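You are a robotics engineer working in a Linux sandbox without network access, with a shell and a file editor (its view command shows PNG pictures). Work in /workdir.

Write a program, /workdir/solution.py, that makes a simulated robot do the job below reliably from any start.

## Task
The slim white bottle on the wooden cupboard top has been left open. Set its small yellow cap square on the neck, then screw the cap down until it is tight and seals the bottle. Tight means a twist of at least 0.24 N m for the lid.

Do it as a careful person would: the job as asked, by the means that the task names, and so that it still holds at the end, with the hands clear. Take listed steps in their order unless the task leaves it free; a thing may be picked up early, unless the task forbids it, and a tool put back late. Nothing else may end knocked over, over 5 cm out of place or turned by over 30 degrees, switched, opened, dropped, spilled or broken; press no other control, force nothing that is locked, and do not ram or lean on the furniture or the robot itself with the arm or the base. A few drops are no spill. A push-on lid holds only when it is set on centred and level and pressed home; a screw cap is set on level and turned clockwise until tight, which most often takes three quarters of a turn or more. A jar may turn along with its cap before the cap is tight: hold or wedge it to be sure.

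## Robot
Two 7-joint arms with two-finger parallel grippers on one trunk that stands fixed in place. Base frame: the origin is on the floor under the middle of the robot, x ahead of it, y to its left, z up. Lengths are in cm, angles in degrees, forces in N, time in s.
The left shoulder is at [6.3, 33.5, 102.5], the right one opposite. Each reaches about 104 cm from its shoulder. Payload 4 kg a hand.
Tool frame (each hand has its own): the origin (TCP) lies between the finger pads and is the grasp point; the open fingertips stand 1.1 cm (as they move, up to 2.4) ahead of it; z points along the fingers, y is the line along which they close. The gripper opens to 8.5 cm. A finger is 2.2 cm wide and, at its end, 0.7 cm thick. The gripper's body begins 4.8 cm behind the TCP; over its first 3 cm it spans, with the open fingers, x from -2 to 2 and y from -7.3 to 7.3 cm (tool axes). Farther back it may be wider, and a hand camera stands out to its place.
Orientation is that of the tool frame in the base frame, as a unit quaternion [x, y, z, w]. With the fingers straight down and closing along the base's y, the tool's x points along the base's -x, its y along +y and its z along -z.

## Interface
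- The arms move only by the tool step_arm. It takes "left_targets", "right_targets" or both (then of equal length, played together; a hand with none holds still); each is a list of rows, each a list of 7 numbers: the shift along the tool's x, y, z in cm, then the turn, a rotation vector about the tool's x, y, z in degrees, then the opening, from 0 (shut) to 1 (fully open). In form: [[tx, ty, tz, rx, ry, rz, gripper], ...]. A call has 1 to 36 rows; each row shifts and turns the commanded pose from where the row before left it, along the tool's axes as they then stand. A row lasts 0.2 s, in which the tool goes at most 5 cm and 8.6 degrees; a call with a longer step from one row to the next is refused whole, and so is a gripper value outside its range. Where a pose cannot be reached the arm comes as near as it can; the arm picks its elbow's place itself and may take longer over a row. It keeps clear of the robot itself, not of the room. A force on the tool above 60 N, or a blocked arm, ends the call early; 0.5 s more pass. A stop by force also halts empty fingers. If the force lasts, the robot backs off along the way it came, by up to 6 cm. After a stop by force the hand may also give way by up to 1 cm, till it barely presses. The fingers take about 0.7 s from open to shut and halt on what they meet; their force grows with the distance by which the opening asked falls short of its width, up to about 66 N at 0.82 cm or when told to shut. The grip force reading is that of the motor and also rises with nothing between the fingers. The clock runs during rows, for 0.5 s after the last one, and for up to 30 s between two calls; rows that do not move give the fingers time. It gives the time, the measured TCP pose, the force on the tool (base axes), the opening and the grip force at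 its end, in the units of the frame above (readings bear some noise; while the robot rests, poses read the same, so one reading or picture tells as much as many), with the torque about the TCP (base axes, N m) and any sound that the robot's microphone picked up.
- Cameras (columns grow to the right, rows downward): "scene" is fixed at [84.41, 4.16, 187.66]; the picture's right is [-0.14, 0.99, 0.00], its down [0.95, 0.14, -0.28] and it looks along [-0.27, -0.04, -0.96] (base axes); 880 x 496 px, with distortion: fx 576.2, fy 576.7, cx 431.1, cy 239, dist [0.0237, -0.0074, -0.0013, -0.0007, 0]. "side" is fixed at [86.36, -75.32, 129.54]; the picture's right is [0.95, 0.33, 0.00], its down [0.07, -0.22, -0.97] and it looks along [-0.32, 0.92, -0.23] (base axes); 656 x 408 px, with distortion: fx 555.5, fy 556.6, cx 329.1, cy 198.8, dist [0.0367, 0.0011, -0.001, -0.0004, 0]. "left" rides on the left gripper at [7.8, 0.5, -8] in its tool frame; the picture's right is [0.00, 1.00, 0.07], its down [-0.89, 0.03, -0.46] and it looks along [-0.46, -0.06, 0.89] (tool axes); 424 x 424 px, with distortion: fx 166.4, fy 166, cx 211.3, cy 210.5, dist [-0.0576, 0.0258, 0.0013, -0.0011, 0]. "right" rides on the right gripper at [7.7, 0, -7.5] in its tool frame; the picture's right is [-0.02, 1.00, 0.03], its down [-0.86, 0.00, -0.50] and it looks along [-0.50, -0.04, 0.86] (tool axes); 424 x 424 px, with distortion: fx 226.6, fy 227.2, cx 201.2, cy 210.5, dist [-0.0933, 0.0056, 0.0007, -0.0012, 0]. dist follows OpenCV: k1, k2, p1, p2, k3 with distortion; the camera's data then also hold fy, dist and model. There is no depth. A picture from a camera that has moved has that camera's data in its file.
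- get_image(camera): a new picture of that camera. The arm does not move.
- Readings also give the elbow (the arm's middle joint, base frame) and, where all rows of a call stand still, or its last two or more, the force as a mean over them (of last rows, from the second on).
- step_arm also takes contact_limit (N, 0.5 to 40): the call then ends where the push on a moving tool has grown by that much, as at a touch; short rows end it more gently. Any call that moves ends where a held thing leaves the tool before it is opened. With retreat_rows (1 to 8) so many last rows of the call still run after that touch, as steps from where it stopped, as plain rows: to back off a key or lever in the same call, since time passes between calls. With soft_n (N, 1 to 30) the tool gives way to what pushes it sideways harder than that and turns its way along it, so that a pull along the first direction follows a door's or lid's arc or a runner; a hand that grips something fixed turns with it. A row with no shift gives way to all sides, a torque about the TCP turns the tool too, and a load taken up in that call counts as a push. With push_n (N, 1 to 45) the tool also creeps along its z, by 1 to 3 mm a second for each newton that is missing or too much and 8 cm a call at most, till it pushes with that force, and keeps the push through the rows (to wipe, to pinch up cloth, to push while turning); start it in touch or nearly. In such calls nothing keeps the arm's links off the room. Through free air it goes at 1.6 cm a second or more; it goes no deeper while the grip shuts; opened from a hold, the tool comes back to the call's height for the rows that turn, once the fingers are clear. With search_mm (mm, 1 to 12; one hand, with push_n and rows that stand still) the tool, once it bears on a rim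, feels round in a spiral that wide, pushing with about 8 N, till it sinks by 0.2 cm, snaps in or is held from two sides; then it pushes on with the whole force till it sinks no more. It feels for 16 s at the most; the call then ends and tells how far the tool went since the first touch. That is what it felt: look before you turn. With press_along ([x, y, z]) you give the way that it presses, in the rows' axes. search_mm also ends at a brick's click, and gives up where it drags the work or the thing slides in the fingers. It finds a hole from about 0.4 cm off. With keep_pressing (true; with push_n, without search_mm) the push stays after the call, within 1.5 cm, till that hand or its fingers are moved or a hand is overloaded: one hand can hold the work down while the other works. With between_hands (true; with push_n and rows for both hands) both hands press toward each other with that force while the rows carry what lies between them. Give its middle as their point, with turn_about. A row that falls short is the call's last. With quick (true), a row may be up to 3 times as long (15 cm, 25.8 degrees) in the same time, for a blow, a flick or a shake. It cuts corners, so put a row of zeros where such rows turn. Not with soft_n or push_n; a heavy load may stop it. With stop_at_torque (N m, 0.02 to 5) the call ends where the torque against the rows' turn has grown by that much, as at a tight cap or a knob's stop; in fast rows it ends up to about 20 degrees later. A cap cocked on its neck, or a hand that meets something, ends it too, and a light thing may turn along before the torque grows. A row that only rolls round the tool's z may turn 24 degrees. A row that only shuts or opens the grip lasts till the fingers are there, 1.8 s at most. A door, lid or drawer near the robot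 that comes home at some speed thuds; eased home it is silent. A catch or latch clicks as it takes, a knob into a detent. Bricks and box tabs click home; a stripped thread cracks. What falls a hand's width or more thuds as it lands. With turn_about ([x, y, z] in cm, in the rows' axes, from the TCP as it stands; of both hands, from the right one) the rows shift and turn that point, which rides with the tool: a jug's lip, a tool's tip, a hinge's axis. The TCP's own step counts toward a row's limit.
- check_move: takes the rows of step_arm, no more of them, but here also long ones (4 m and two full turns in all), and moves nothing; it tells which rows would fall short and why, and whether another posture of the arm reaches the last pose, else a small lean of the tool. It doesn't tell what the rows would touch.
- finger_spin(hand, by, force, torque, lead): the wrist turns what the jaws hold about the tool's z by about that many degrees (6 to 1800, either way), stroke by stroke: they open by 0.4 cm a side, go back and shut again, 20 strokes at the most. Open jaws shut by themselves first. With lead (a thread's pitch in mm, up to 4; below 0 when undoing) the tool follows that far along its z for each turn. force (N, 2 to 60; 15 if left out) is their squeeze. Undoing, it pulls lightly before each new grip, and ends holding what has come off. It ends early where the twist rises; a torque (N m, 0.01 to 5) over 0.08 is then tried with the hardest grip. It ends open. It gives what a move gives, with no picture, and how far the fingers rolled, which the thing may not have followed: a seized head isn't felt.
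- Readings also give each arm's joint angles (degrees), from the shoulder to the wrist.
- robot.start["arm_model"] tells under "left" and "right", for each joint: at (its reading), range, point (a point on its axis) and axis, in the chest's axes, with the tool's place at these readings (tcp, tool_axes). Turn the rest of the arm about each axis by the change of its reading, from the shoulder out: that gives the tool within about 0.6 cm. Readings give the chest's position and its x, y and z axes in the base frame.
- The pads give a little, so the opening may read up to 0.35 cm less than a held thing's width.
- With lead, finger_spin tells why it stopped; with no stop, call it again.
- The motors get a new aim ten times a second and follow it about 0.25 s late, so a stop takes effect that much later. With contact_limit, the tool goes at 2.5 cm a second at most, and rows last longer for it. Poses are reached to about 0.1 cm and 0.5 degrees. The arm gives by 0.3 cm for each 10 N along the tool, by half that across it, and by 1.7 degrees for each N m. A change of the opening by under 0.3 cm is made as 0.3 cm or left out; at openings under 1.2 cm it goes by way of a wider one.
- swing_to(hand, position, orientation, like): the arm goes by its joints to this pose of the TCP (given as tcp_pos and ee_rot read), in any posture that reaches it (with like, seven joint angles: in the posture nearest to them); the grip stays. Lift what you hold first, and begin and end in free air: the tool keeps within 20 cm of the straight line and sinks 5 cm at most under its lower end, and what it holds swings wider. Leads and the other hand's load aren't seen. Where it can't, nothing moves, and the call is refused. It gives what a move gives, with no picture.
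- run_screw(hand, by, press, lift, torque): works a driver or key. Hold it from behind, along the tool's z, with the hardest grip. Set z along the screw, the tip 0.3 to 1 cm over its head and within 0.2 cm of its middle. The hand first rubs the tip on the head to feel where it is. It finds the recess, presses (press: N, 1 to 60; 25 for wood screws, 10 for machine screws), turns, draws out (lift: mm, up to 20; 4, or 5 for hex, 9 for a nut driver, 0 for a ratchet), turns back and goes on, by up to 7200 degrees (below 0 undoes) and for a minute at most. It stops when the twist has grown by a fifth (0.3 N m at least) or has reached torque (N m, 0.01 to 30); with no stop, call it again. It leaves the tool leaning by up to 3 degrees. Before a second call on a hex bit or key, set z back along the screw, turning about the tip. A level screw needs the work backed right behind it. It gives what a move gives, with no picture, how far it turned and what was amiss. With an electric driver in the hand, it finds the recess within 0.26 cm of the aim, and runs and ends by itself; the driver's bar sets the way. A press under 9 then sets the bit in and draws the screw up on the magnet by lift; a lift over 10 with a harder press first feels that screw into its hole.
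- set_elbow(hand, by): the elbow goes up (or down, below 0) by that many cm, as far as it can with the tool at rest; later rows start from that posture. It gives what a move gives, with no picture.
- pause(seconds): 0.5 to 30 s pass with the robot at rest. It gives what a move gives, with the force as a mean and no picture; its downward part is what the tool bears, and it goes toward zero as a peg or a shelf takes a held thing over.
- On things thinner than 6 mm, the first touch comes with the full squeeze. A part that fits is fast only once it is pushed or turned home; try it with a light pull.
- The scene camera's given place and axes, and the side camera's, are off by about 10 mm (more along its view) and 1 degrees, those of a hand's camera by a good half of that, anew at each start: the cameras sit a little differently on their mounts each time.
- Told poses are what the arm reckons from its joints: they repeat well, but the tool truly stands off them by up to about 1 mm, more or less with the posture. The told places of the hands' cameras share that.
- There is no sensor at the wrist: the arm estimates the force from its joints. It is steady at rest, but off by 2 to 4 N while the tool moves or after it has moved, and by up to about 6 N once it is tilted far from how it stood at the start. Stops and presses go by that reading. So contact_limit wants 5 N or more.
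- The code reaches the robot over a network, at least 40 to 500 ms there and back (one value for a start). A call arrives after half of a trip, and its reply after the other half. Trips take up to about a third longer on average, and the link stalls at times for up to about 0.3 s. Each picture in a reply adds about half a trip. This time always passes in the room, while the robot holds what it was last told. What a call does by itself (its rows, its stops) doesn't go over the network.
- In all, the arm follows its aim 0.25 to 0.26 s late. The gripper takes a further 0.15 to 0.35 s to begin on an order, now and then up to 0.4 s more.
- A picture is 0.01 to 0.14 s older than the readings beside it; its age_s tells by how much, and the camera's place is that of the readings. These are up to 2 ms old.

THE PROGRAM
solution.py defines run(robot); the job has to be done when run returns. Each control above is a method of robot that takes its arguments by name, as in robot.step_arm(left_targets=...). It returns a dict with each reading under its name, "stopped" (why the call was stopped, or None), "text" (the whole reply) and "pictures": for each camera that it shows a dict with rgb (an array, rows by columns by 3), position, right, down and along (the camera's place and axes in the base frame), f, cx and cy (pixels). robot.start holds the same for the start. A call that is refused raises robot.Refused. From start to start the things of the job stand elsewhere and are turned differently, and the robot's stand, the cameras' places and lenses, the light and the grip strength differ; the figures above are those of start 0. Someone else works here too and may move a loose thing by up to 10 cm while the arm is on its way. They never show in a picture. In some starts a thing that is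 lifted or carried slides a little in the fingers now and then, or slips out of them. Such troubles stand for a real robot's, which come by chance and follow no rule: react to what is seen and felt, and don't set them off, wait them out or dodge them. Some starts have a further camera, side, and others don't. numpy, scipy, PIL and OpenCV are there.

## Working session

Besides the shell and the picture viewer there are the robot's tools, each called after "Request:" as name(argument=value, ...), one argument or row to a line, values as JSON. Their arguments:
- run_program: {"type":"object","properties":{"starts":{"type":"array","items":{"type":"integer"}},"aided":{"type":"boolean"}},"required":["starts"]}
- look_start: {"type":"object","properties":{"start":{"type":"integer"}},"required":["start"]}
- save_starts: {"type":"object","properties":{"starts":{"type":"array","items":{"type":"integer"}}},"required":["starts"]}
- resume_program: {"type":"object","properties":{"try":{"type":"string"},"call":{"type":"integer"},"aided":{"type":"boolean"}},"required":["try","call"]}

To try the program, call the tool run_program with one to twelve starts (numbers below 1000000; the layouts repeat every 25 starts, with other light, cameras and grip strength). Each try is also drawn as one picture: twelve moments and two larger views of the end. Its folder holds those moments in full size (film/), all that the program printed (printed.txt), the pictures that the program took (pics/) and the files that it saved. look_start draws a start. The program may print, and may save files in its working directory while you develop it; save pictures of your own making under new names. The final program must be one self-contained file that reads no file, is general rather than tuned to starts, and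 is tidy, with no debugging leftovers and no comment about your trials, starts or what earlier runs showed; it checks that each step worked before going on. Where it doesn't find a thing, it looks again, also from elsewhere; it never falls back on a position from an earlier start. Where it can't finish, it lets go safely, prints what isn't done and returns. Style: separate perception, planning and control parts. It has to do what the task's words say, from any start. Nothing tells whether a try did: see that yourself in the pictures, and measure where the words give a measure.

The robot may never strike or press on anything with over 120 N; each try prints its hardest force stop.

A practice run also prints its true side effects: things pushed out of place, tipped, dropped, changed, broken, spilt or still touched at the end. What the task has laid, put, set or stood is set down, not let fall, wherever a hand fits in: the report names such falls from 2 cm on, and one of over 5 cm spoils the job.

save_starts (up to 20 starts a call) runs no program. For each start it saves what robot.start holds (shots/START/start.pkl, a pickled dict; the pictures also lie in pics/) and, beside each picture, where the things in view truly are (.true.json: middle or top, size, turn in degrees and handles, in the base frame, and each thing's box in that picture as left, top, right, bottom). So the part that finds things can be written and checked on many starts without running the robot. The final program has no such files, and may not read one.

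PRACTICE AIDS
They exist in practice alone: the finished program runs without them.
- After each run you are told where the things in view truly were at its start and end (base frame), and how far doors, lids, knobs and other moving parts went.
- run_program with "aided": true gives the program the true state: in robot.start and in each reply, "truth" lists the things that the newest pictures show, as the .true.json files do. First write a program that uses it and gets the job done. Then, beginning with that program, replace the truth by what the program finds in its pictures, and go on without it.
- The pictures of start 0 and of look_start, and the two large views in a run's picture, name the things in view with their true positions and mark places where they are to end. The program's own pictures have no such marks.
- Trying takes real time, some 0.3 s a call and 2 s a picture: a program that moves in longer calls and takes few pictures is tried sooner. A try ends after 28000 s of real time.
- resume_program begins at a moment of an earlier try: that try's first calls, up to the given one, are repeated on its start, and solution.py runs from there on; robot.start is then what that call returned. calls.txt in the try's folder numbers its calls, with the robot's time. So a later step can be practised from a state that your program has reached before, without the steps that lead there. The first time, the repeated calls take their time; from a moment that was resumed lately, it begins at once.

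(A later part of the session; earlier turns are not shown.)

```bash
cd /workdir && cat src/2_planning.py src/3_control.py; cat build.sh; cat dev/tap.py
```

```text
# ------------------------------------------------------------------------------------------------
# Planning
# ------------------------------------------------------------------------------------------------

SHOULDERS = {"left": np.array([6.0, 33.3, 102.5]), "right": np.array([6.0, -33.3, 102.5])}
WRIST_TO_TCP = 31.0
WRIST_RANGE = (27.0, 71.8)
HOLD_HEIGHT, HOLD_LEAN = 7.5, 85.0
BOTTLE_APPROACH = ((8.0, 12.0), (7.0, 5.0), (4.0, 0.5), (0.0, 0.0))
CAP_OPENING, RELEASE_OPENING = 5.2, 4.4
HOVER_GAP = 2.2
TRANSIT_HEIGHT = 24.0


@dataclass
class Pose:
    position: np.ndarray
    axes: np.ndarray

    def shifted(self, shift):
        return Pose(self.position + shift, self.axes)

    def backed_to(self, height):
        """The pose drawn back along the fingers until the TCP is at that height."""
        return self.shifted(self.axes[:, 2] * (height - self.position[2]) / self.axes[2, 2])

    def place_of(self, local):
        return self.position + local @ self.axes.T

    def local(self, place):
        return (place - self.position) @ self.axes


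LEFT_LOOKOUTS = [Pose(np.array([58.0, 14.0, 118.0]), tool_axes(-35, 70, 180)),
                 Pose(np.array([64.0, 22.0, 120.0]), tool_axes(-30, 65, 180))]
LEFT_POSTURE = [60, 10, 58, 119, 70, -35, -55]
RIGHT_LOOKOUTS = [Pose(np.array([48.0, -16.0, 122.0]), tool_axes(5, 32)),
                  Pose(np.array([58.0, -32.0, 122.0]), tool_axes(-10, 20)),
                  Pose(np.array([62.0, -10.0, 122.0]), tool_axes(10, 25))]


def hand_boxes(opening):
    """Lower and upper corners of the boxes that enclose a hand, in its tool frame."""
    half = opening / 2
    boxes = np.array([(-1.1, 1.1, half + 0.8, -2, fingertip_reach(opening)),  # pads
                      (-2, 2, half + 2.5, -4.5, -1),                          # finger links
                      (-2, 2, max(6.4, half + 3.1), -9, -4.5),                # knuckles
                      (-4.3, 4.3, 4.3, -36, -9),                              # wrist
                      (4, 10.3, 2, -12, -8),                                  # camera
                      (4, 9.4, 4.6, -16.5, -13),                              # sensor head
                      (-5.6, -3, 2, -12.5, -8)])                              # connector
    return boxes[:, [0, 2, 3]] * [1, -1, 1], boxes[:, [1, 2, 4]]


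def hand_balls(pose, opening):
    """A hand as an obstacle: rows of x, y, z and radius."""
    points = [lattice(*(np.linspace(a + 1, b - 1, int((b - a) / 2.5) + 1) for a, b in zip(low, high)))
              for low, high in zip(*hand_boxes(opening))]
    return np.pad(pose.place_of(np.vstack(points)), ((0, 0), (0, 1)), constant_values=1.2)


def bottle_balls(foot):
    sizes = [(h, BOTTLE_RADIUS) for h in (1, 3, 5, 7, 9)] + [(11.3, 1.6), (12.6, 1.4)]
    return np.array([[*(foot + h * UP), radius] for h, radius in sizes])


def clutter_balls(top):
    """Clutter of unknown height, taken to be as tall as a mug."""
    return np.array([[*(spot + h * UP), 0.8] for spot in top.clutter for h in (2, 5.5, 9)]).reshape(-1, 4)


def clearance(pose, opening, balls):
    """The least distance between a hand and some obstacles."""
    balls = balls[level_distance(balls[:, :3], pose.position) < 30]
    low, high = hand_boxes(opening)
    local = pose.local(balls[:, :3])[:, None]
    gaps = np.linalg.norm(local - np.clip(local, low, high), axis=2) - balls[:, 3:]
    return gaps.min(initial=10.0)


def wrist_of(pose):
    return pose.position - WRIST_TO_TCP * pose.axes[:, 2]


def overreach(side, pose):
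    """By how much a pose is too near or too far for that arm."""
    stretch = np.linalg.norm(wrist_of(pose) - SHOULDERS[side])
    return max(WRIST_RANGE[0] - stretch, stretch - WRIST_RANGE[1], 0)


def shortfall(value, wanted):
    return np.maximum(wanted - value, 0)


def easy_hold_heading(foot):
    """The left hand points along its arm when far out, and more across it when near."""
    reach = foot - SHOULDERS["left"]
    return heading_of(reach) - np.interp(np.hypot(*reach[:2]), [65, 90], [20, 8])


def hold_pose(foot, heading=None, back=0.0, rise=0.0):
    """The left hand round the bottle, or so far back from it and above."""
    heading = easy_hold_heading(foot) if heading is None else heading
    return Pose(foot + (HOLD_HEIGHT + rise) * UP - back * level_direction(heading),
                tool_axes(heading, HOLD_LEAN, 180))


def plan_hold_heading(foot, top):
    """The heading from which to take the bottle. The wrist stays inside the shoulder's line."""
    clutter, easy = clutter_balls(top), easy_hold_heading(foot)

    def cost(heading):
        poses = [hold_pose(foot, heading, *stage) for stage in BOTTLE_APPROACH]
        return abs(heading - easy) + max(100 * overreach("left", pose)
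                                         + 30 * shortfall(SHOULDERS["left"][1] + 5, wrist_of(pose)[1])
                                         + 15 * shortfall(clearance(pose, FULL_OPENING, clutter), 2)
                                         for pose in poses)

    heading = min(easy + np.arange(-30, 31, 3), key=cost)
    if overreach("left", hold_pose(foot, heading)) > 1.5:
        raise Failure("the bottle is out of the left hand's reach")
    return heading


def lowest_fingertip(pose, opening):
    """The height of the lowest point of the fingertips, whose corners are rounded."""
    return pose.place_of(np.vstack([pad_shape(opening, side) for side in (-1, 1)]))[:, 2].min()


def pinch_pose(centre, floor, axes):
    """The right hand round the cap, its shut fingertips just above floor."""
    pose = Pose(centre + 0.3 * UP, axes)
    return pose.backed_to(pose.position[2] + floor + 0.3 - lowest_fingertip(pose, 2 * CAP_RADIUS))


def seating_heading(hold):
    """The right hand's heading at which both cameras see the cap, from well apart."""
    return heading_of(hold.axes[:, 2]) + 48


def cap_pinches(cap, top):
    """The ways to take the cap from the top, as (cost, pose), the cheapest first."""
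    clutter, outward = clutter_balls(top), heading_of(cap - SHOULDERS["right"])
    pinches = []
    for swing, lean in itertools.product((15, 30, 45, 60, 80), (20, 27, 34, 41)):
        pose = pinch_pose(cap, top.height, tool_axes(outward - swing, lean))
        if overreach("right", pose) + overreach("right", pose.backed_to(top.height + TRANSIT_HEIGHT)) == 0:
            crowding = shortfall(clearance(pose, CAP_OPENING, clutter), 2)
            pinches.append((0.05 * swing + 0.3 * (lean - 20) + 10 * crowding, pose))
    if not pinches:
        raise Failure("the cap is out of the right hand's reach")
    return sorted(pinches, key=lambda pinch: pinch[0])


def best_pinch(pinches, foot, hold):
    """The best (cost, pose) while the left hand holds the bottle at foot."""
    obstacles = np.vstack([bottle_balls(foot), hand_balls(hold, 2 * BOTTLE_RADIUS)])
    best = (np.inf, None)
    for cost, pose in pinches:
        if cost >= best[0]:
            break
        cost += 25 * shortfall(clearance(pose, CAP_OPENING, obstacles), 3)
        best = min(best, (cost, pose), key=lambda pinch: pinch[0])
    return best


def suits_screwing(foot):
    return overreach("right", Pose(foot + (BOTTLE_HEIGHT + 3) * UP, tool_axes(0, 0))) == 0


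def clutter_distance(points, top):
    if len(top.clutter) == 0:
        return np.full(points.shape[:-1], np.inf)
    return cKDTree(top.clutter[:, :2]).query(points[..., :2])[0]


def plan_stand(foot, top, cap=None):
    """Where to stand the bottle: in reach for screwing and, if the cap is given, out of its way.

    Where no spot does both, the one that frees the cap is chosen.
    """
    spots = lattice(np.arange(50, 82, 1.5), np.arange(-30, 18, 1.5), [foot[2]])
    spots = np.vstack([foot, spots[top.depth_of(spots) > 5]])
    awkward = np.array([not suits_screwing(spot) for spot in spots])
    costs = (0.5 * level_distance(spots, foot) + (1000 if cap is None else 35) * awkward
             + 1.5 * shortfall(top.depth_of(spots), 10) + 5 * shortfall(clutter_distance(spots, top), 10))
    costs[0] -= 3
    clutter, pinches = clutter_balls(top), None if cap is None else cap_pinches(cap, top)
    best_cost, best_spot = np.inf, None
    for index in np.argsort(costs):
        cost, spot = costs[index], spots[index]
        if cost >= best_cost:
            break
        hold = hold_pose(spot)
        cost += 100 * overreach("left", hold) + 15 * shortfall(clearance(hold, FULL_OPENING, clutter), 2)
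        if cap is not None:
            cost += best_pinch(pinches, spot, hold)[0] - pinches[0][0]
        if cost < best_cost:
            best_cost, best_spot = cost, spot
    return best_spot


def plan_route(start, goal, top, cap=None):
    """Places to carry the bottle through, low over the top, round the cap and the clutter."""
    bends = np.vstack([(start + goal) / 2, lattice(np.arange(50, 95, 2), np.arange(-32, 24, 2), [start[2]])])
    along = np.linspace(0, 1, 20)[:, None, None]
    paths = np.concatenate([start + along * (bends - start), bends + along * (goal - bends)])
    costs = (level_distance(bends, start) + level_distance(bends, goal)
             + 10 * shortfall(clutter_distance(paths, top), 9).max(axis=0)
             + 10 * shortfall(top.depth_of(bends), 5)
             + 10 * shortfall(97, level_distance(bends, SHOULDERS["left"])))
    if cap is not None:
        costs += 30 * shortfall(level_distance(paths, cap), 6).max(axis=0)
    costs[0] -= 0.1
    best = np.argmin(costs)
    return [bends[best], goal] if best else [goal]


# ------------------------------------------------------------------------------------------------
# Control
# ------------------------------------------------------------------------------------------------

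MAX_ROWS = 36
TOUCH_FORCE, GUARD_FORCE, SCREW_PUSH = 6.0, 14.0, 6.0
BOTTLE_SQUEEZE = 20.0
CARRY_OPENING, SCREW_OPENING = 2.25, 2.05
WANTED_TWIST = 0.55
LEAST_TURN, MOST_TURN = 150.0, 1100.0


class Hand:
    """One arm, its gripper and its camera. Both hands share the newest readings."""

    def __init__(self, robot, readings, side):
        self.robot, self.readings, self.side = robot, readings, side
        self.opening = min(self.reading("grip_width"), FULL_OPENING)
        self.mount_turn, self.mount_shift = np.eye(3), np.zeros(3)

    def reading(self, name):
        return self.readings[f"{self.side}_{name}"]

    @property
    def pose(self):
        return Pose(np.array(self.reading("tcp_pos"), float),
                    Rotation.from_quat(self.reading("ee_rot")).as_matrix())

    @property
    def holds(self):
        return self.reading("gripper_force") > 6 and self.reading("grip_width") > self.opening + 0.12

    def call(self, name, **arguments):
        """Run a control; returns why it was stopped, or None."""
        try:
            reply = getattr(self.robot, name)(**arguments)
        except self.robot.Refused as refusal:
            raise Setback(f"{name} was refused: {refusal}") from refusal
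        self.readings.update(reply)
        return reply["stopped"]

    def play(self, motions, **options):
        rows = [[*map(float, motion), self.opening / FULL_OPENING] for motion in motions]
        for first in range(0, len(rows), MAX_ROWS):
            stopped = self.call("step_arm", **{f"{self.side}_targets": rows[first:first + MAX_ROWS]}, **options)
            if stopped:
                return stopped
        return None

    def head_for(self, goal, step, **options):
        """Go straight toward a pose by step a row; returns why it was stopped, or None."""
        start = self.pose
        shift = goal.position - start.position
        turn = Rotation.from_matrix(start.axes.T @ goal.axes).as_rotvec(degrees=True)
        count = int(max(np.linalg.norm(shift) / step, np.linalg.norm(turn) / 6)) + 1
        return self.play([[*(shift / count) @ start.axes @ rotation(turn * row / count), *(turn / count)]
                          for row in range(count)], **options)

    def move(self, goal, step=2.5, guarded=False, within=0.4):
        """Go to a pose and make sure of getting there. A guarded move is slow and ends at a touch."""
        options = {"contact_limit": GUARD_FORCE} if guarded else {}
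        for _ in range(3):
            stopped = self.head_for(goal, step, **options)
            if stopped:
                raise Setback(stopped)
            miss = np.linalg.norm(self.pose.position - goal.position)
            if miss < within:
                break
        if miss > 0.6 or Rotation.from_matrix(self.pose.axes.T @ goal.axes).magnitude() > np.radians(3):
            raise Setback(f"the {self.side} hand fell short of its goal")

    def feel_down(self, goal):
        """Creep toward a pose; tells whether something was touched on the way."""
        return self.head_for(goal, 0.1, contact_limit=TOUCH_FORCE) is not None

    def rise_to(self, height):
        if self.pose.position[2] < height - 0.5:
            self.move(Pose(at_height(self.pose.position, height), self.pose.axes), 1.5)

    def swing(self, goal, posture):
        stopped = self.call("swing_to", hand=self.side, position=goal.position.tolist(),
                            orientation=Rotation.from_matrix(goal.axes).as_quat().tolist(), like=posture)
        if stopped:
            raise Setback(stopped)

    def roll(self, angle, step, **options):
        """Turn about the fingers' line; returns how far it went, and why it stopped or None."""
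        start, count = self.pose.axes, int(np.ceil(abs(angle) / step))
        stopped = self.play([[0, 0, 0, 0, 0, angle / count]] * count, **options)
        return Rotation.from_matrix(start.T @ self.pose.axes).as_rotvec(degrees=True)[2], stopped

    def set_opening(self, opening):
        self.opening = float(opening)
        self.play(np.zeros((2, 6)))

    def rest(self):
        self.call("pause", seconds=0.5)

    def tool_view(self, picture=None):
        """A picture, a new one if none is given, with its camera as told in the tool frame."""
        if picture is None:
            self.rest()
            picture = self.robot.get_image(camera=self.side)["pictures"][self.side]
        axes = np.array([picture[name] for name in ("right", "down", "along")]).T
        return View(picture, self.pose.local(np.array(picture["position"])), self.pose.axes.T @ axes)

    def placed(self, view, pose):
        """A view from the tool frame put into the base frame, its mounting error taken out."""
        return View(view.picture, pose.place_of(view.position + self.mount_shift),
                    pose.axes @ self.mount_turn @ view.axes)

    def look(self):
        view = self.tool_view()
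        return self.placed(view, self.pose)


def persist(step, tries):
    """Run a step until it works."""
    for remaining in reversed(range(tries)):
        try:
            return step()
        except Setback as setback:
            if not remaining:
                raise Failure(str(setback)) from setback
            print(f"Trying again: {setback}")


class Job:
    """The steps of the job, and what is known so far."""
< truncated lines 348-360 >
...", "put the bottle back"]

    def run(self):
        for hand in self.hands:
            self.first_looks[hand].append((hand.tool_view(), hand.pose))
        lookouts = zip(itertools.cycle(LEFT_LOOKOUTS), itertools.cycle(RIGHT_LOOKOUTS))
        persist(lambda: self.survey(*next(lookouts)), 4)
        persist(self.take_bottle, 5)
        self.home = (self.bottle, heading_of(self.left.pose.axes[:, 2]))
        persist(self.close_bottle, 6)
        persist(self.return_bottle, 4)
        self.withdraw()

    # Looking round

    def survey(self, left_lookout, right_lookout):
        """Calibrate both cameras on the fingers; find the bottle and the top that it stands on."""
        self.left.swing(left_lookout, LEFT_POSTURE)
        self.right.move(right_lookout)
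        views, edge_views = [], []
        for hand, looks in self.first_looks.items():
            looks.append((hand.tool_view(), hand.pose))
            hand.mount_turn, hand.mount_shift = find_mount_error([view for view, _ in looks],
                                                                 hand.reading("grip_width"))
            views.append(hand.placed(*looks[-1]))
            edge_views.append(hand.placed(*looks[0]))
        self.bottle = find_bottle(views)
        if self.bottle is None:
            raise Setback("the bottle was not found")
        table = self.bottle[2]
        self.top = Worktop(table, *find_front_edge(edge_views + views[1:], table), np.zeros((0, 3)))
        self.top.clutter = find_clutter(views, self.top, self.bottle)

    def seek_cap(self):
        for lookout in RIGHT_LOOKOUTS:
            self.right.move(lookout)
            self.cap = find_cap(self.right.look(), self.top.height)
            if self.cap is not None:
                return
        raise Setback("the cap was not found")

    def seek_bottle(self):
        self.left.rise_to(self.top.height + TRANSIT_HEIGHT)
        for hand, lookouts in ((self.left, LEFT_LOOKOUTS),):
            for lookout in lookouts:
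                hand.move(lookout)
                foot = find_bottle([hand.look()], self.top.height)
                if foot is not None:
                    return foot
        raise Setback("the bottle was not found")

    # The bottle

    def take_bottle(self):
        """Close in on the bottle with a new look at each stage, and grip it."""
        heading = plan_hold_heading(self.bottle, self.top)
        for stage in BOTTLE_APPROACH:
            self.left.move(hold_pose(self.bottle, heading, *stage), guarded=stage != BOTTLE_APPROACH[0])
            foot = find_bottle([self.left.look()], self.top.height)
            if foot is None or level_distance(foot, self.bottle) > 2:
                self.bottle = self.seek_bottle()
                raise Setback("the bottle is not where it was")
            self.bottle = foot
        self.grip_bottle(heading)

    def grip_bottle(self, heading):
        self.left.move(hold_pose(self.bottle, heading), guarded=True, within=0.12)
        for squash in (0.65, 0.96, 1.27, 1.58):
            self.left.set_opening(2 * BOTTLE_RADIUS - squash)
            if self.left.reading("gripper_force") > BOTTLE_SQUEEZE:
                return
        self.left.set_opening(FULL_OPENING)
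        raise Setback("the bottle is not between the fingers")

    def regrip_bottle(self):
        """Let the bottle stand by itself, so that it is upright on the top, and grip it anew."""
        self.left.set_opening(FULL_OPENING)
        foot = find_bottle([self.left.look()], self.top.height)
        if foot is None or level_distance(foot, self.left.pose.position) > 2:
            self.bottle = self.seek_bottle()
            persist(self.take_bottle, 3)
        else:
            self.bottle = foot
            self.grip_bottle(heading_of(self.left.pose.axes[:, 2]))

    def carry_bottle(self, goal, heading=None):
        """Carry the bottle upright, just above the top, and set it down."""
        lift = 0.7 * UP
        try:
            self.left.move(self.left.pose.shifted(lift), 0.3)
            for spot in plan_route(self.bottle, goal, self.top, self.cap):
                self.left.move(hold_pose(spot, heading if spot is goal else None).shifted(lift), guarded=True)
        finally:
            here = self.left.pose
            self.left.feel_down(Pose(at_height(here.position, goal[2] + HOLD_HEIGHT - 0.15), here.axes))

    def stand_bottle_at(self, goal):
        if level_distance(goal, self.bottle) > 0.5:
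            try:
                self.carry_bottle(goal)
            finally:
                self.regrip_bottle()

    def return_bottle(self):
        goal, heading = self.home
        if level_distance(goal, self.bottle) > 1:
            try:
                self.carry_bottle(at_height(goal, self.bottle[2]), heading)
            except Setback:
                self.regrip_bottle()
                raise
        self.to_do.remove("put the bottle back")

    # The cap

    def close_bottle(self):
        try:
            self.seek_cap()
            self.stand_bottle_at(plan_stand(self.bottle, self.top, self.cap))
            grasp = self.take_cap()
            self.seat_cap(*grasp)
            self.to_do = self.to_do[-2:]
            self.screw_cap()
            self.to_do = self.to_do[-1:]
        finally:
            self.clear_right_hand()

    def sight_cap(self, tolerance):
        cap = find_cap(self.right.look(), self.top.height)
        if cap is None or level_distance(cap, self.cap) > tolerance:
            raise Setback("the cap is not where it was")
        self.cap = cap

    def take_cap(self):
        """Pinch the cap and lift it; returns its middle and its axis in the tool frame."""
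        hand, top = self.right, self.top
        axes = best_pinch(cap_pinches(self.cap, top), self.bottle, self.left.pose)[1].axes
        hand.set_opening(CAP_OPENING)
        for height in (TRANSIT_HEIGHT, 13, 6):
            hand.move(pinch_pose(self.cap, top.height, axes).backed_to(top.height + height))
            self.sight_cap(2)
        pinch = pinch_pose(self.cap, top.height, axes)
        hand.move(pinch.shifted(0.6 * UP), guarded=True)
        if not hand.feel_down(pinch.shifted(-2 * UP)):
            raise Setback("the fingers did not reach the top")
        felt = lowest_fingertip(hand.pose, hand.reading("grip_width"))
        if abs(felt - top.height) > 1.2:
            raise Setback("the fingers came down on something")
        top.height = felt
        hand.move(pinch_pose(self.cap, top.height, axes), 0.5)
        self.sight_cap(1.5)
        hand.move(pinch_pose(self.cap, top.height, axes), 0.5, within=0.1)
        hand.set_opening(CARRY_OPENING)
        if not hand.holds or abs(hand.reading("grip_width") - 2 * CAP_RADIUS) > 0.4:
            raise Setback("the cap is not between the fingers")
        grasp = hand.pose.local(self.cap), UP @ hand.pose.axes
        self.cap = None
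        return grasp

    def seat_cap(self, middle, axis):
        """Bring the cap level over the mouth, as both cameras see them, and lower it on the neck."""
        hand = self.right
        if not suits_screwing(self.bottle - level_direction(0)):
            hand.move(hand.pose.backed_to(self.top.height + TRANSIT_HEIGHT), 1.0)
            persist(lambda: self.stand_bottle_at(plan_stand(self.bottle, self.top)), 3)
        mouth = self.bottle + BOTTLE_HEIGHT * UP
        axes = rotation((seating_heading(self.left.pose) - heading_of(hand.pose.axes[:, 2])) * UP) @ hand.pose.axes

        def over_mouth(gap):
            return Pose(mouth + (gap + CAP_HEIGHT / 2) * UP - axes @ middle, axes)

        hand.move(hand.pose.backed_to(max(over_mouth(HOVER_GAP).position[2], hand.pose.position[2])), 1.0)
        for _ in range(3):
            hand.move(over_mouth(HOVER_GAP), 1.0)
            views = [self.left.look(), hand.look()]
            pose = hand.pose
            mouth = measure_mouth(views, mouth)
            seen_middle, seen_axis = measure_cap(views, pose.place_of(middle), pose.axes @ axis, pose.axes[:, 1])
            middle, axis = pose.local(seen_middle), seen_axis @ pose.axes
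            tilt = turn_between(seen_axis, UP)
            axes = rotation(tilt) @ pose.axes
            if np.linalg.norm(tilt) < 3 and level_distance(seen_middle, mouth) < 0.3:
                break
        hand.move(over_mouth(0.4), 0.5, within=0.06)
        hand.feel_down(over_mouth(-1.6))
        if hand.pose.position[2] > over_mouth(-0.6).position[2]:
            hand.play(np.zeros((4, 6)), push_n=8, search_mm=5)
        if not hand.holds or hand.pose.position[2] > over_mouth(-0.6).position[2]:
            raise Setback("the cap did not go over the neck")
        self.neck = mouth
        self.cap = hand.pose.place_of(middle)
        hand.set_opening(RELEASE_OPENING)

    def twist(self):
        """The twist between the two hands, but for a steady offset in the readings."""
        self.right.rest()
        return (self.right.reading("ft_torque")[2] - self.left.reading("ft_torque")[2]) / 2

    def inspect_cap(self):
        views = [self.left.look(), self.right.look()]
        self.cap, axis = measure_cap(views, self.cap, UP, self.right.pose.axes[:, 1])

    def screw_cap(self):
        hand = self.right
        upright = tool_axes(seating_heading(self.left.pose), 0)
        hand.move(pinch_pose(self.cap, self.cap[2] - CAP_HEIGHT / 2 + 0.2, upright), 0.5)
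        self.inspect_cap()
        grip = pinch_pose(self.cap, self.cap[2] - CAP_HEIGHT / 2 + 0.1, upright)
        hand.move(grip, 0.5, within=0.06)
        idle = [self.twist()]
        hand.set_opening(SCREW_OPENING)
        turned = 0.0
        while turned < MOST_TURN:
            if hand.reading("joint angles")[6] < -140:
                self.unwind()
                hand.set_opening(SCREW_OPENING)
            if not hand.holds:
                raise Setback("the cap is not between the fingers")
            angle, stopped = hand.roll(30, 2.5, push_n=SCREW_PUSH, stop_at_torque=0.3)
            turned += angle
            self.rolled += angle
            twist = self.twist()
            if not stopped and twist - np.median(idle) < 0.2:
                idle.append(twist)
                continue
            for _ in range(10):
                if twist - np.median(idle) >= WANTED_TWIST:
                    print(f"The cap is tight: {twist - np.median(idle):.2f} N m after {turned:.0f} degrees.")
                    self.unwind()
                    self.inspect_cap()
                    self.cap = None
                    return
                angle, _ = hand.roll(1.5, 1.5)
                turned += angle
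                self.rolled += angle
                twist = self.twist()
        raise Failure("the cap turns without getting tight")

    def unwind(self):
        """Let go of the cap and roll the wrist back."""
        self.right.set_opening(RELEASE_OPENING)
        if abs(self.rolled) > 1:
            self.right.roll(-self.rolled, 15)
            self.rolled = 0.0

    # Leaving

    def clear_right_hand(self):
        hand = self.right
        self.unwind()
        pose = hand.pose
        if pose.position[2] < self.top.height + TRANSIT_HEIGHT - 0.5:
            if pose.axes[2, 2] < -0.99:
                hand.move(Pose(pose.position + UP, pose.axes @ rotation([0, -20, 0])), 0.5)
            hand.move(hand.pose.backed_to(self.top.height + TRANSIT_HEIGHT), 1.5)
        hand.move(RIGHT_LOOKOUTS[0])

    def withdraw(self):
        hand = self.left
        hand.set_opening(FULL_OPENING)
        if self.top is not None and hand.pose.position[2] < self.top.height + HOLD_HEIGHT + 2:
            foot, heading = hand.pose.position - HOLD_HEIGHT * UP, heading_of(hand.pose.axes[:, 2])
            for stage in BOTTLE_APPROACH[-2::-1]:
                hand.move(hold_pose(foot, heading, *stage), 1.0)
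            hand.move(LEFT_LOOKOUTS[0])


def run(robot):
    job = Job(robot)
    try:
        job.run()
    except (Failure, Setback) as trouble:
        print(f"Not done: {', '.join(job.to_do)} ({trouble}).")
        job.withdraw()
#!/bin/bash
cd /workdir; cat src/[0-9]_*.py > dev/sol.py; cp dev/sol.py solution.py
[ "$1" = dev ] && cat dev/tap.py >> solution.py
python3 -m py_compile solution.py


# ---- development add-on ----
import pickle as _pk, time as _tm, traceback as _tb
np.set_printoptions(precision=2, suppress=True, linewidth=200)
_LOG = []
def _say(*a): _LOG.append(' '.join(str(x) for x in a))
def _short(x):
    if isinstance(x, np.ndarray): return str(x) if x.size < 8 else f'<{x.shape}>'
    if isinstance(x, (tuple, list)): return '(' + ' '.join(_short(y) for y in x) + ')'
    if isinstance(x, Pose): return f'Pose({x.position} hd {heading_of(x.axes[:,2]):.0f} lean {np.degrees(np.arccos(-x.axes[2,2])):.0f})'
    if isinstance(x, float): return f'{x:.2f}'
    return str(x)[:150]
def _wrap(owner, name, args=False):
    f = owner[name] if isinstance(owner, dict) else getattr(owner, name)
    def g(*a, **k):
        if args: _say('>>', name)
        t = _tm.process_time()
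        try: r = f(*a, **k)
        except Exception as e:
            _say('  !', name, repr(e)); raise
        if not args or r is not None: _say('  =', name, _short(r), f'{_tm.process_time()-t:.1f}s')
        return r
    if isinstance(owner, dict): owner[name] = g
    else: setattr(owner, name, g)
for _n in list(globals()):
    if _n.startswith(('find_', 'measure_', 'plan_', 'fit_')) and _n != 'find_edges': _wrap(globals(), _n)
for _n in list(vars(Job)):
    if not _n.startswith('_') and callable(getattr(Job, _n)): _wrap(Job, _n, _n != 'twist')
class _Tap:
    def __init__(s, r): s.r = r; s.start = r.start; s.Refused = r.Refused; s.shots = []; s.last = dict(r.start); s.n = 0
    def __getattr__(s, name):
        def f(**k):
            s.n += 1
            r = getattr(s.r, name)(**k); s.last.update(r); d = s.last
            tr = [(t['name'][:3], t['centre'], t['yaw'], t['tilt']) for t in r.get('truth', []) if t['name'][:3] == 'mic' or (t['name'] == 'lid' and max(t.get('size', [0])) > 2.6)]
            if name == 'get_image':
                s.shots.append((str(s.n), k['camera'], {a: b for a, b in d.items() if a not in ('arm_model', 'text')})); _say(f' #{s.n} shot {len(s.shots)-1}', k['camera'], *tr)
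            elif name != 'pause':
                h = k.get('hand') or ('left' if 'left_targets' in k else 'right')
                ex = [l[:130] for l in r['text'].split('\n') if not l.startswith(('left_', 'right_', 'chest', 'time', 'right joints', 'left joints'))]
                _say(f' #{s.n}', h[0].upper(), d['time'], d[h+'_tcp_pos'], 'F', d[h+'_contact_force'], 'w', d[h+'_grip_width'], d[h+'_gripper_force'], 'q67', d[h+'_joint angles'][5:], 'ey', d[h+'_elbow'][1], *ex)
            return r
        return f
_run = run
def run(robot):
    tap = _Tap(robot)
    try: _run(tap)
    finally:
        open('log.txt', 'w').write('\n'.join(_LOG) + '\n'); _pk.dump(tap.shots, open('shots.pkl', 'wb'))
```

```bash
cd /workdir && cat runs/008_start0/log.txt | cut -c1-260 | head -80; ls runs/008_start0; cat dev/show.py; cat dev/common.py
```

```text
>> run
 #2 shot 0 left ('mic', [87.6, -4.3, 97.8], -103.0, 0) ('lid', [75.5, -13.3, 92.0], 133.0, 0)
 #4 shot 1 right ('mic', [87.6, -4.3, 97.8], -103.0, 0) ('lid', [75.5, -13.3, 92.0], 133.0, 0)
>> survey
 #5 L 13.7 [58.05, 13.99, 117.99] F [-0.7, 0.9, 2.3] w 8.53 0.1 q67 [-30.8, -63.4] ey 32.71
 #6 R 15.5 [48.03, -16.06, 121.96] F [-1.1, -0.6, 0.7] w 8.53 0.1 q67 [67.7, 153.8] ey -33.09
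 #8 shot 2 left ('mic', [87.6, -4.3, 97.8], -103.0, 0) ('lid', [75.5, -13.3, 92.0], 133.0, 0)
  = fit_outline ([-0.07 -0.05  0.46  0.1  -0.02 -0.08] 0.58) 0.2s
  = find_mount_error (<(3, 3)> [ 0.07  0.05 -0.46]) 0.2s
 #10 shot 3 right ('mic', [87.6, -4.3, 97.8], -103.0, 0) ('lid', [75.5, -13.3, 92.0], 133.0, 0)
  = fit_outline ([ 1.37 -0.84  0.08  2.31  3.99  2.3 ] 0.45) 0.2s
  = find_mount_error (<(3, 3)> [-1.37  0.84 -0.08]) 0.2s
  = fit_outline ([89.52 -6.15 87.43] 0.29) 0.1s
  = find_bottle [89.52 -6.15 87.43] 0.4s
  = find_front_edge [51.25  0.02] 0.1s
  = find_clutter <(582, 3)> 0.0s
>> take_bottle
  = plan_hold_heading -33.29 0.0s
 #11 L 22.2 [82.83, -1.76, 106.89] F [-1.5, 0.6, 0.9] w 8.53 0.0 q67 [-49.9, -49.4] ey 10.61
 #13 shot 4 left ('mic', [87.6, -4.3, 97.8], -103.0, 0) ('lid', [75.5, -13.3, 92.0], 133.0, 0)
  = fit_outline ([88.9  -5.62 87.43] 0.24) 0.0s
  = find_bottle None 0.0s
>> seek_bottle
 #14 L 24.8 [82.79, -1.77, 111.51] F [-0.9, 0.9, 1.4] w 8.53 0.1 q67 [-45.4, -53.0] ey 12.01
 #15 L 28.1 [58.09, 14.1, 117.97] F [-0.9, 1.2, 1.1] w 8.53 0.2 q67 [-31.0, -63.9] ey 32.68
 #17 shot 5 left ('mic', [87.6, -4.3, 97.8], -103.0, 0) ('lid', [75.5, -13.3, 92.0], 133.0, 0)
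  = fit_outline ([90.25 -6.22 87.43] 0.42) 0.0s
  = find_bottle [90.25 -6.22 87.43] 0.0s
  = seek_bottle [90.25 -6.22 87.43] 0.1s
  ! take_bottle Setback('the bottle is not where it was')
>> take_bottle
  = plan_hold_heading -33.13 0.0s
 #18 L 33.3 [83.57, -1.77, 107.06] F [-1.2, 0.5, 1.4] w 8.53 0.0 q67 [-48.9, -50.6] ey 10.89
 #20 shot 6 left ('mic', [87.6, -4.3, 97.8], -103.0, 0) ('lid', [75.5, -13.3, 92.0], 133.0, 0)
  = fit_outline ([88.83 -5.67 87.43] 0.23) 0.0s
  = find_bottle None 0.0s
>> seek_bottle
 #21 L 36.4 [83.49, -1.9, 111.36] F [-0.8, 0.2, 1.0] w 8.53 0.1 q67 [-44.4, -53.4] ey 12.4
 #22 L 39.6 [57.95, 14.07, 117.89] F [-0.8, 1.1, 0.2] w 8.53 0.0 q67 [-30.9, -61.4] ey 32.81
 #24 shot 7 left ('mic', [87.6, -4.3, 97.8], -103.0, 0) ('lid', [75.5, -13.3, 92.0], 133.0, 0)
  = fit_outline ([90.5  -6.24 87.43] 0.55) 0.0s
  = find_bottle [90.5  -6.24 87.43] 0.0s
  = seek_bottle [90.5  -6.24 87.43] 0.1s
  ! take_bottle Setback('the bottle is not where it was')
>> take_bottle
  = plan_hold_heading -33.08 0.0s
 #25 L 44.8 [83.72, -1.99, 107.01] F [-0.6, 1.0, 1.1] w 8.53 0.1 q67 [-48.4, -49.7] ey 10.9
 #27 shot 8 left ('mic', [87.6, -4.3, 97.8], -103.0, 0) ('lid', [75.5, -13.3, 92.0], 133.0, 0)
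  = fit_outline ([88.77 -5.59 87.43] 0.24) 0.0s
  = find_bottle None 0.0s
>> seek_bottle
 #28 L 47.2 [83.7, -1.9, 111.35] F [-1.1, 0.1, 1.0] w 8.53 0.0 q67 [-43.9, -52.6] ey 12.5
 #29 L 51.1 [58.06, 13.97, 117.84] F [-1.3, 0.5, 1.1] w 8.53 0.1 q67 [-31.3, -62.7] ey 32.61
 #31 shot 9 left ('mic', [87.6, -4.3, 97.8], -103.0, 0) ('lid', [75.5, -13.3, 92.0], 133.0, 0)
  = fit_outline ([90.08 -6.24 87.43] 0.38) 0.0s
  = find_bottle [90.08 -6.24 87.43] 0.0s
  = seek_bottle [90.08 -6.24 87.43] 0.1s
  ! take_bottle Setback('the bottle is not where it was')
>> take_bottle
  = plan_hold_heading -33.18 0.0s
 #32 L 55.5 [83.47, -1.78, 106.99] F [-1.7, 0.9, 1.1] w 8.53 0.0 q67 [-49.0, -48.6] ey 11.3
 #34 shot 10 left ('mic', [87.6, -4.3, 97.8], -103.0, 0) ('lid', [75.5, -13.3, 92.0], 133.0, 0)
  = fit_outline ([88.84 -5.63 87.43] 0.24) 0.0s
  = find_bottle None 0.0s
>> seek_bottle
 #35 L 58.1 [83.42, -1.82, 111.46] F [-0.3, 0.8, 0.6] w 8.53 0.1 q67 [-44.6, -52.6] ey 12.52
 #36 L 61.4 [58.02, 14.01, 118.12] F [-0.1, 0.5, 0.9] w 8.53 0.1 q67 [-29.7, -64.0] ey 32.89
 #38 shot 11 left ('mic', [87.6, -4.3, 97.8], -103.0, 0) ('lid', [75.5, -13.3, 92.0], 133.0, 0)
  = fit_outline ([90.14 -6.12 87.43] 0.42) 0.0s
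  = find_bottle [90.14 -6.12 87.43] 0.0s
  = seek_bottle [90.14 -6.12 87.43] 0.1s
  ! take_bottle Setback('the bottle is not where it was')
>> take_bottle
  = plan_hold_heading -33.10 0.0s
 #39 L 65.8 [83.42, -1.73, 106.9] F [-0.4, 1.3, 0.9] w 8.53 0.1 q67 [-48.5, -48.0] ey 11.5
 #41 shot 12 left ('mic', [87.6, -4.3, 97.8], -103.0, 0) ('lid', [75.5, -13.3, 92.0], 133.0, 0)
  = fit_outline ([88.81 -5.63 87.43] 0.25) 0.0s
  = find_bottle None 0.0s
>> seek_bottle
 #42 L 68.5 [83.41, -1.71, 111.49] F [-1.3, 1.0, 1.4] w 8.53 0.0 q67 [-43.9, -51.8] ey 12.81
calls.txt
film
film.png
log.txt
pics
printed.txt
shots.pkl
solution.py
import sys; from common import *
S=pickle.load(open(f'/workdir/runs/{sys.argv[1]}/shots.pkl','rb'))
ims=[]
for i,(tag,c,d) in enumerate(S):
    if len(sys.argv)>2 and str(i) not in sys.argv[2:]: continue
    im=d['pictures'][c]['rgb'][...,::-1]; h,w=im.shape[:2]
    im=cv2.resize(im[:,(w-h)//2:(w+h)//2],(424,424)).copy(); cv2.putText(im,f'{i} {tag} {c}',(5,15),0,.5,(0,0,255),1); ims.append(im)
cv2.imwrite('/tmp/o.png',grid(ims,min(4,len(ims))))
import pickle,json,glob,os,cv2,numpy as np
def load(s):
    d=pickle.load(open(f'/workdir/shots/{s}/start.pkl','rb'))
    th=[]
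    for f in glob.glob(f'/workdir/shots/{s}/pics/*.true.json'):
        th+=json.load(open(f))['things']
    return d,th
def project(p,X):
    X=np.asarray(X,float); R=np.array([p['right'],p['down'],p['along']])
    c=(X-p['position'])@R.T
    x=c[...,0]/c[...,2];y=c[...,1]/c[...,2]
    k1,k2,p1,p2,k3=p['dist'];r=x*x+y*y;g=1+k1*r+k2*r*r+k3*r**3
    return np.stack([p['f']*(x*g+2*p1*x*y+p2*(r+2*x*x))+p['cx'],p['fy']*(y*g+p1*(r+2*y*y)+2*p2*x*y)+p['cy']],-1)
def ortho(p,z,x0=40,x1=110,y0=-45,y1=55,res=.25):
    xs=np.arange(x1,x0,-res);ys=np.arange(y1,y0,-res)
    X,Y=np.meshgrid(xs,ys,indexing='ij')
    uv=project(p,np.stack([X,Y,X*0+z],-1)).astype(np.float32)
    return cv2.remap(p['rgb'],uv[...,0],uv[...,1],cv2.INTER_LINEAR)
def grid(ims,n):
    ims=list(ims)
    while len(ims)%n: ims.append(ims[0]*0)
    return np.vstack([np.hstack(ims[i:i+n]) for i in range(0,len(ims),n)])
```

```bash
cd /workdir && sed -n 125,145p src/3_control.py; cat dev/per.py; ls dev; cat dev/t_cal*.py | head -120; cd dev && python3 show.py 008_start0 0 1 2 3 4 5
```

```text
            print(f"Trying again: {setback}")


class Job:
    """The steps of the job, and what is known so far."""

    def __init__(self, robot):
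        readings = dict(robot.start)
        self.left, self.right = Hand(robot, readings, "left"), Hand(robot, readings, "right")
        self.hands = (self.left, self.right)
        self.first_looks = {hand: [] for hand in self.hands}
        self.top = None
        self.bottle = None
        self.cap = None
        self.home = None
        self.neck = None
        self.rolled = 0.0
        self.to_do = ["set the cap on the neck", "screw the cap tight", "put the bottle back"]

    def run(self):
        for hand in self.hands:
import cv2
import numpy as np
from scipy.ndimage import map_coordinates
from scipy.optimize import least_squares
from scipy.spatial.transform import Rotation
UP=np.array([0,0,1.])
def rotation(vector):
    return Rotation.from_rotvec(vector, degrees=True).as_matrix()
def fingertip_reach(opening):
    return np.sqrt(5.715 ** 2 - (opening / 2 - 0.56) ** 2) - 3.264

class View:
    def __init__(self, picture, tcp, axes, opening, mount=np.zeros(6)):
        self.picture, self.tcp, self.axes, self.opening = picture, tcp, axes, opening
        self.rgb = picture["rgb"].astype(np.float32)
        self.set_mount(mount)
    def set_mount(self, mount):
        told = np.array([self.picture[k] for k in ("right", "down", "along")]).T
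        self.position = self.picture["position"] + self.axes @ mount[:3]
        self.camera_axes = rotation(self.axes @ mount[3:]) @ told
    def project(self, points):
        local = (points - self.position) @ self.camera_axes
        depth = np.maximum(local[..., 2], 1e-3)
        x, y = np.clip(local[..., 0] / depth, -1.7, 1.7), np.clip(local[..., 1] / depth, -1.7, 1.7)
        p = self.picture
        k1, k2, p1, p2, k3 = p.get("dist", np.zeros(5))
        r2 = np.minimum(x * x + y * y, 2.0)
        gain = 1 + r2 * (k1 + r2 * (k2 + r2 * k3))
        u = x * gain + 2 * p1 * x * y + p2 * (r2 + 2 * x * x)
        v = y * gain + 2 * p2 * x * y + p1 * (r2 + 2 * y * y)
        return np.stack([p["f"] * u + p["cx"], p.get("fy", p["f"]) * v + p["cy"]], -1)

def sample(image, pixels):
    return map_coordinates(image, [pixels[..., 1], pixels[..., 0]], order=1, mode="nearest")

def outline(view, corners):
    pixels = view.project(corners)
    first = cv2.convexHull(pixels.astype(np.float32), returnPoints=False).ravel()
    second = np.roll(first, -1)
    sides = pixels[second] - pixels[first]
    lengths = np.linalg.norm(sides, axis=1) + 1e-9
    ends = np.cumsum(lengths)
    stations = (np.arange(80) + 0.5) / 80 * ends[-1]
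    side = np.searchsorted(ends, stations)
    share = (ends[side] - stations) / lengths[side]
    mix = np.zeros((len(stations), len(corners)))
    mix[np.arange(len(stations)), first[side]] += share
    mix[np.arange(len(stations)), second[side]] += 1 - share
    normals = sides[side][:, ::-1] * [1, -1] / lengths[side, None]
    return mix, normals

def find_edges(feature, pixels, normals, reach):
    offsets = np.arange(-reach - 1, reach + 1.01, 0.25)
    profile = sample(feature, pixels[:, None] + offsets[:, None] * normals[:, None])
    fall = profile[:, :-8] - profile[:, 8:]
    offsets = offsets[4:-4]
    best = fall.argmax(axis=1)
    strength = fall.max(axis=1)
    weight = np.maximum(fall - 0.6 * strength[:, None], 0) * (np.abs(offsets - offsets[best, None]) <= 1.5)
    shift = (weight * offsets).sum(axis=1) / (weight.sum(axis=1) + 1e-9)
    strength[(best == 0) | (best == len(offsets) - 1)] = 0
    return pixels + shift[:, None] * normals, strength

def pad_shape(opening, side, dw=0,dt=0,dx=0,c=.3):
    tip = fingertip_reach(opening)
    face = [(s * x, tip - back) for s in (-1, 1) for x, back in ((1.1+dx-c, 0), (1.1+dx-.3*c, 0.3*c), (1.1+dx, c), (1.1+dx, 3.6))]
    return np.array([[x, side * (opening / 2 + t+dw), z] for x, z in face for t in (0, 0.7+dt)])

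def calibrate(views):
    spread = np.array([0.5] * 3 + [0.5] * 3)
    probes = []
    for view in views:
        view.set_mount(np.zeros(6))
        dark = cv2.GaussianBlur(view.rgb[..., 2] - 2 * view.rgb[..., 0], (0, 0), 0.7)
        for side in (-1, 1):
            pad = pad_shape(view.opening, side)
            mix, normals = outline(view, view.tcp + pad @ view.axes.T)
            local = mix @ pad
            back = fingertip_reach(view.opening) - local[:, 2]
            bare = np.where(local[:, 0] > 0, back < 0.9, back < 3.0)
            probes.append((view, dark, view.tcp + local[bare] @ view.axes.T, normals[bare]))
    steps = np.arange(-1.35, 1.36, 0.15)
    shifts = np.stack(np.meshgrid(steps, steps, steps), -1).reshape(-1, 3)
    score = 0
    for view, dark, points, normals in probes:
        pixels = view.project(points - (shifts @ view.axes.T)[:, None])
        score = score + np.clip(sample(dark, pixels - 2 * normals) - sample(dark, pixels + 2 * normals), -60, 60).mean(axis=1)
    mount = np.r_[shifts[np.argmax(score)], 0, 0, 0]
    for reach in (4, 3, 2):
        found = []
        for view, dark, points, normals in probes:
            view.set_mount(mount)
            found.append(find_edges(dark, view.project(points), normals, reach))
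        def residuals(m):
            out = [m / spread]
            for (view, _, points, normals), (edges, strength) in zip(probes, found):
                view.set_mount(m)
                out.append(((view.project(points) - edges) * normals).sum(axis=1) * (strength > 12))
            return np.concatenate(out)
        sol = least_squares(residuals, mount, loss="soft_l1", f_scale=0.5); mount=sol.x
    return mount, sol.fun[6:], probes, found
common.py
explib.py
kin.py
per.py
show.py
sim_left.py
sol.py
t_cal.py
t_cal2.py
tap.py
from per import *; from common import load,grid
np.set_printoptions(precision=2,suppress=True,linewidth=200)
M=[];RR=[];ims=[]
for s in range(40):
  d,_=load(s)
  for h in('left','right'):
    v=View(d['pictures'][h],np.array(d[h+'_tcp_pos']),Rotation.from_quat(d[h+'_ee_rot']).as_matrix(),d[h+'_grip_width'])
    m,r,pr,f=calibrate([v]); M.append(np.r_[m,np.std(r),np.mean(r!=0)])
    L=np.vstack([(p[2]-v.tcp)@v.axes for p in pr]); RR.append(np.c_[L,r])
M=np.array(M); print(M.mean(0),M.std(0),M.min(0),M.max(0),sep='\n')
RR=np.vstack(RR);RR[:,1]=abs(RR[:,1]);RR=RR[RR[:,3]!=0]
import collections;b=collections.defaultdict(list)
for r in RR: b[tuple(np.round(r[:3]/[.4,.25,.6]).astype(int))].append(r)
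for k in sorted(b):
    if len(b[k])>30: print(np.mean(b[k],0),np.std(b[k],0)[3].round(2),len(b[k]))
import per
from per import *; from common import load,grid
np.set_printoptions(precision=3,suppress=True,linewidth=200)
V=[]
for s in range(40):
  d,_=load(s)
  for h in('left','right'): V.append(View(d['pictures'][h],np.array(d[h+'_tcp_pos']),Rotation.from_quat(d[h+'_ee_rot']).as_matrix(),d[h+'_grip_width']))
for c,dx,dt in((.4,0,0),(.5,0,0),(.6,0,0),(.45,-.04,0),(.45,0,-.04),(.45,-.04,-.04),(.45,.03,0)):
    def ps(opening,side):
        tip=fingertip_reach(opening);a=np.radians([0,30,60,90])
        face=[(s*x,tip-b) for s in(-1,1) for x,b in [*zip(1.1+dx-c+c*np.sin(a),c-c*np.cos(a)),(1.1+dx,3.6)]]
        return np.array([[x,side*(opening/2+t),z] for x,z in face for t in(0,.7+dt)])
    per.pad_shape=ps
    M=np.array([np.r_[m,np.sqrt(np.mean(r**2))] for m,r,_,_ in (calibrate([v]) for v in V)])
    print(c,dx,dt,M.mean(0),M.std(0)[3:6])
```

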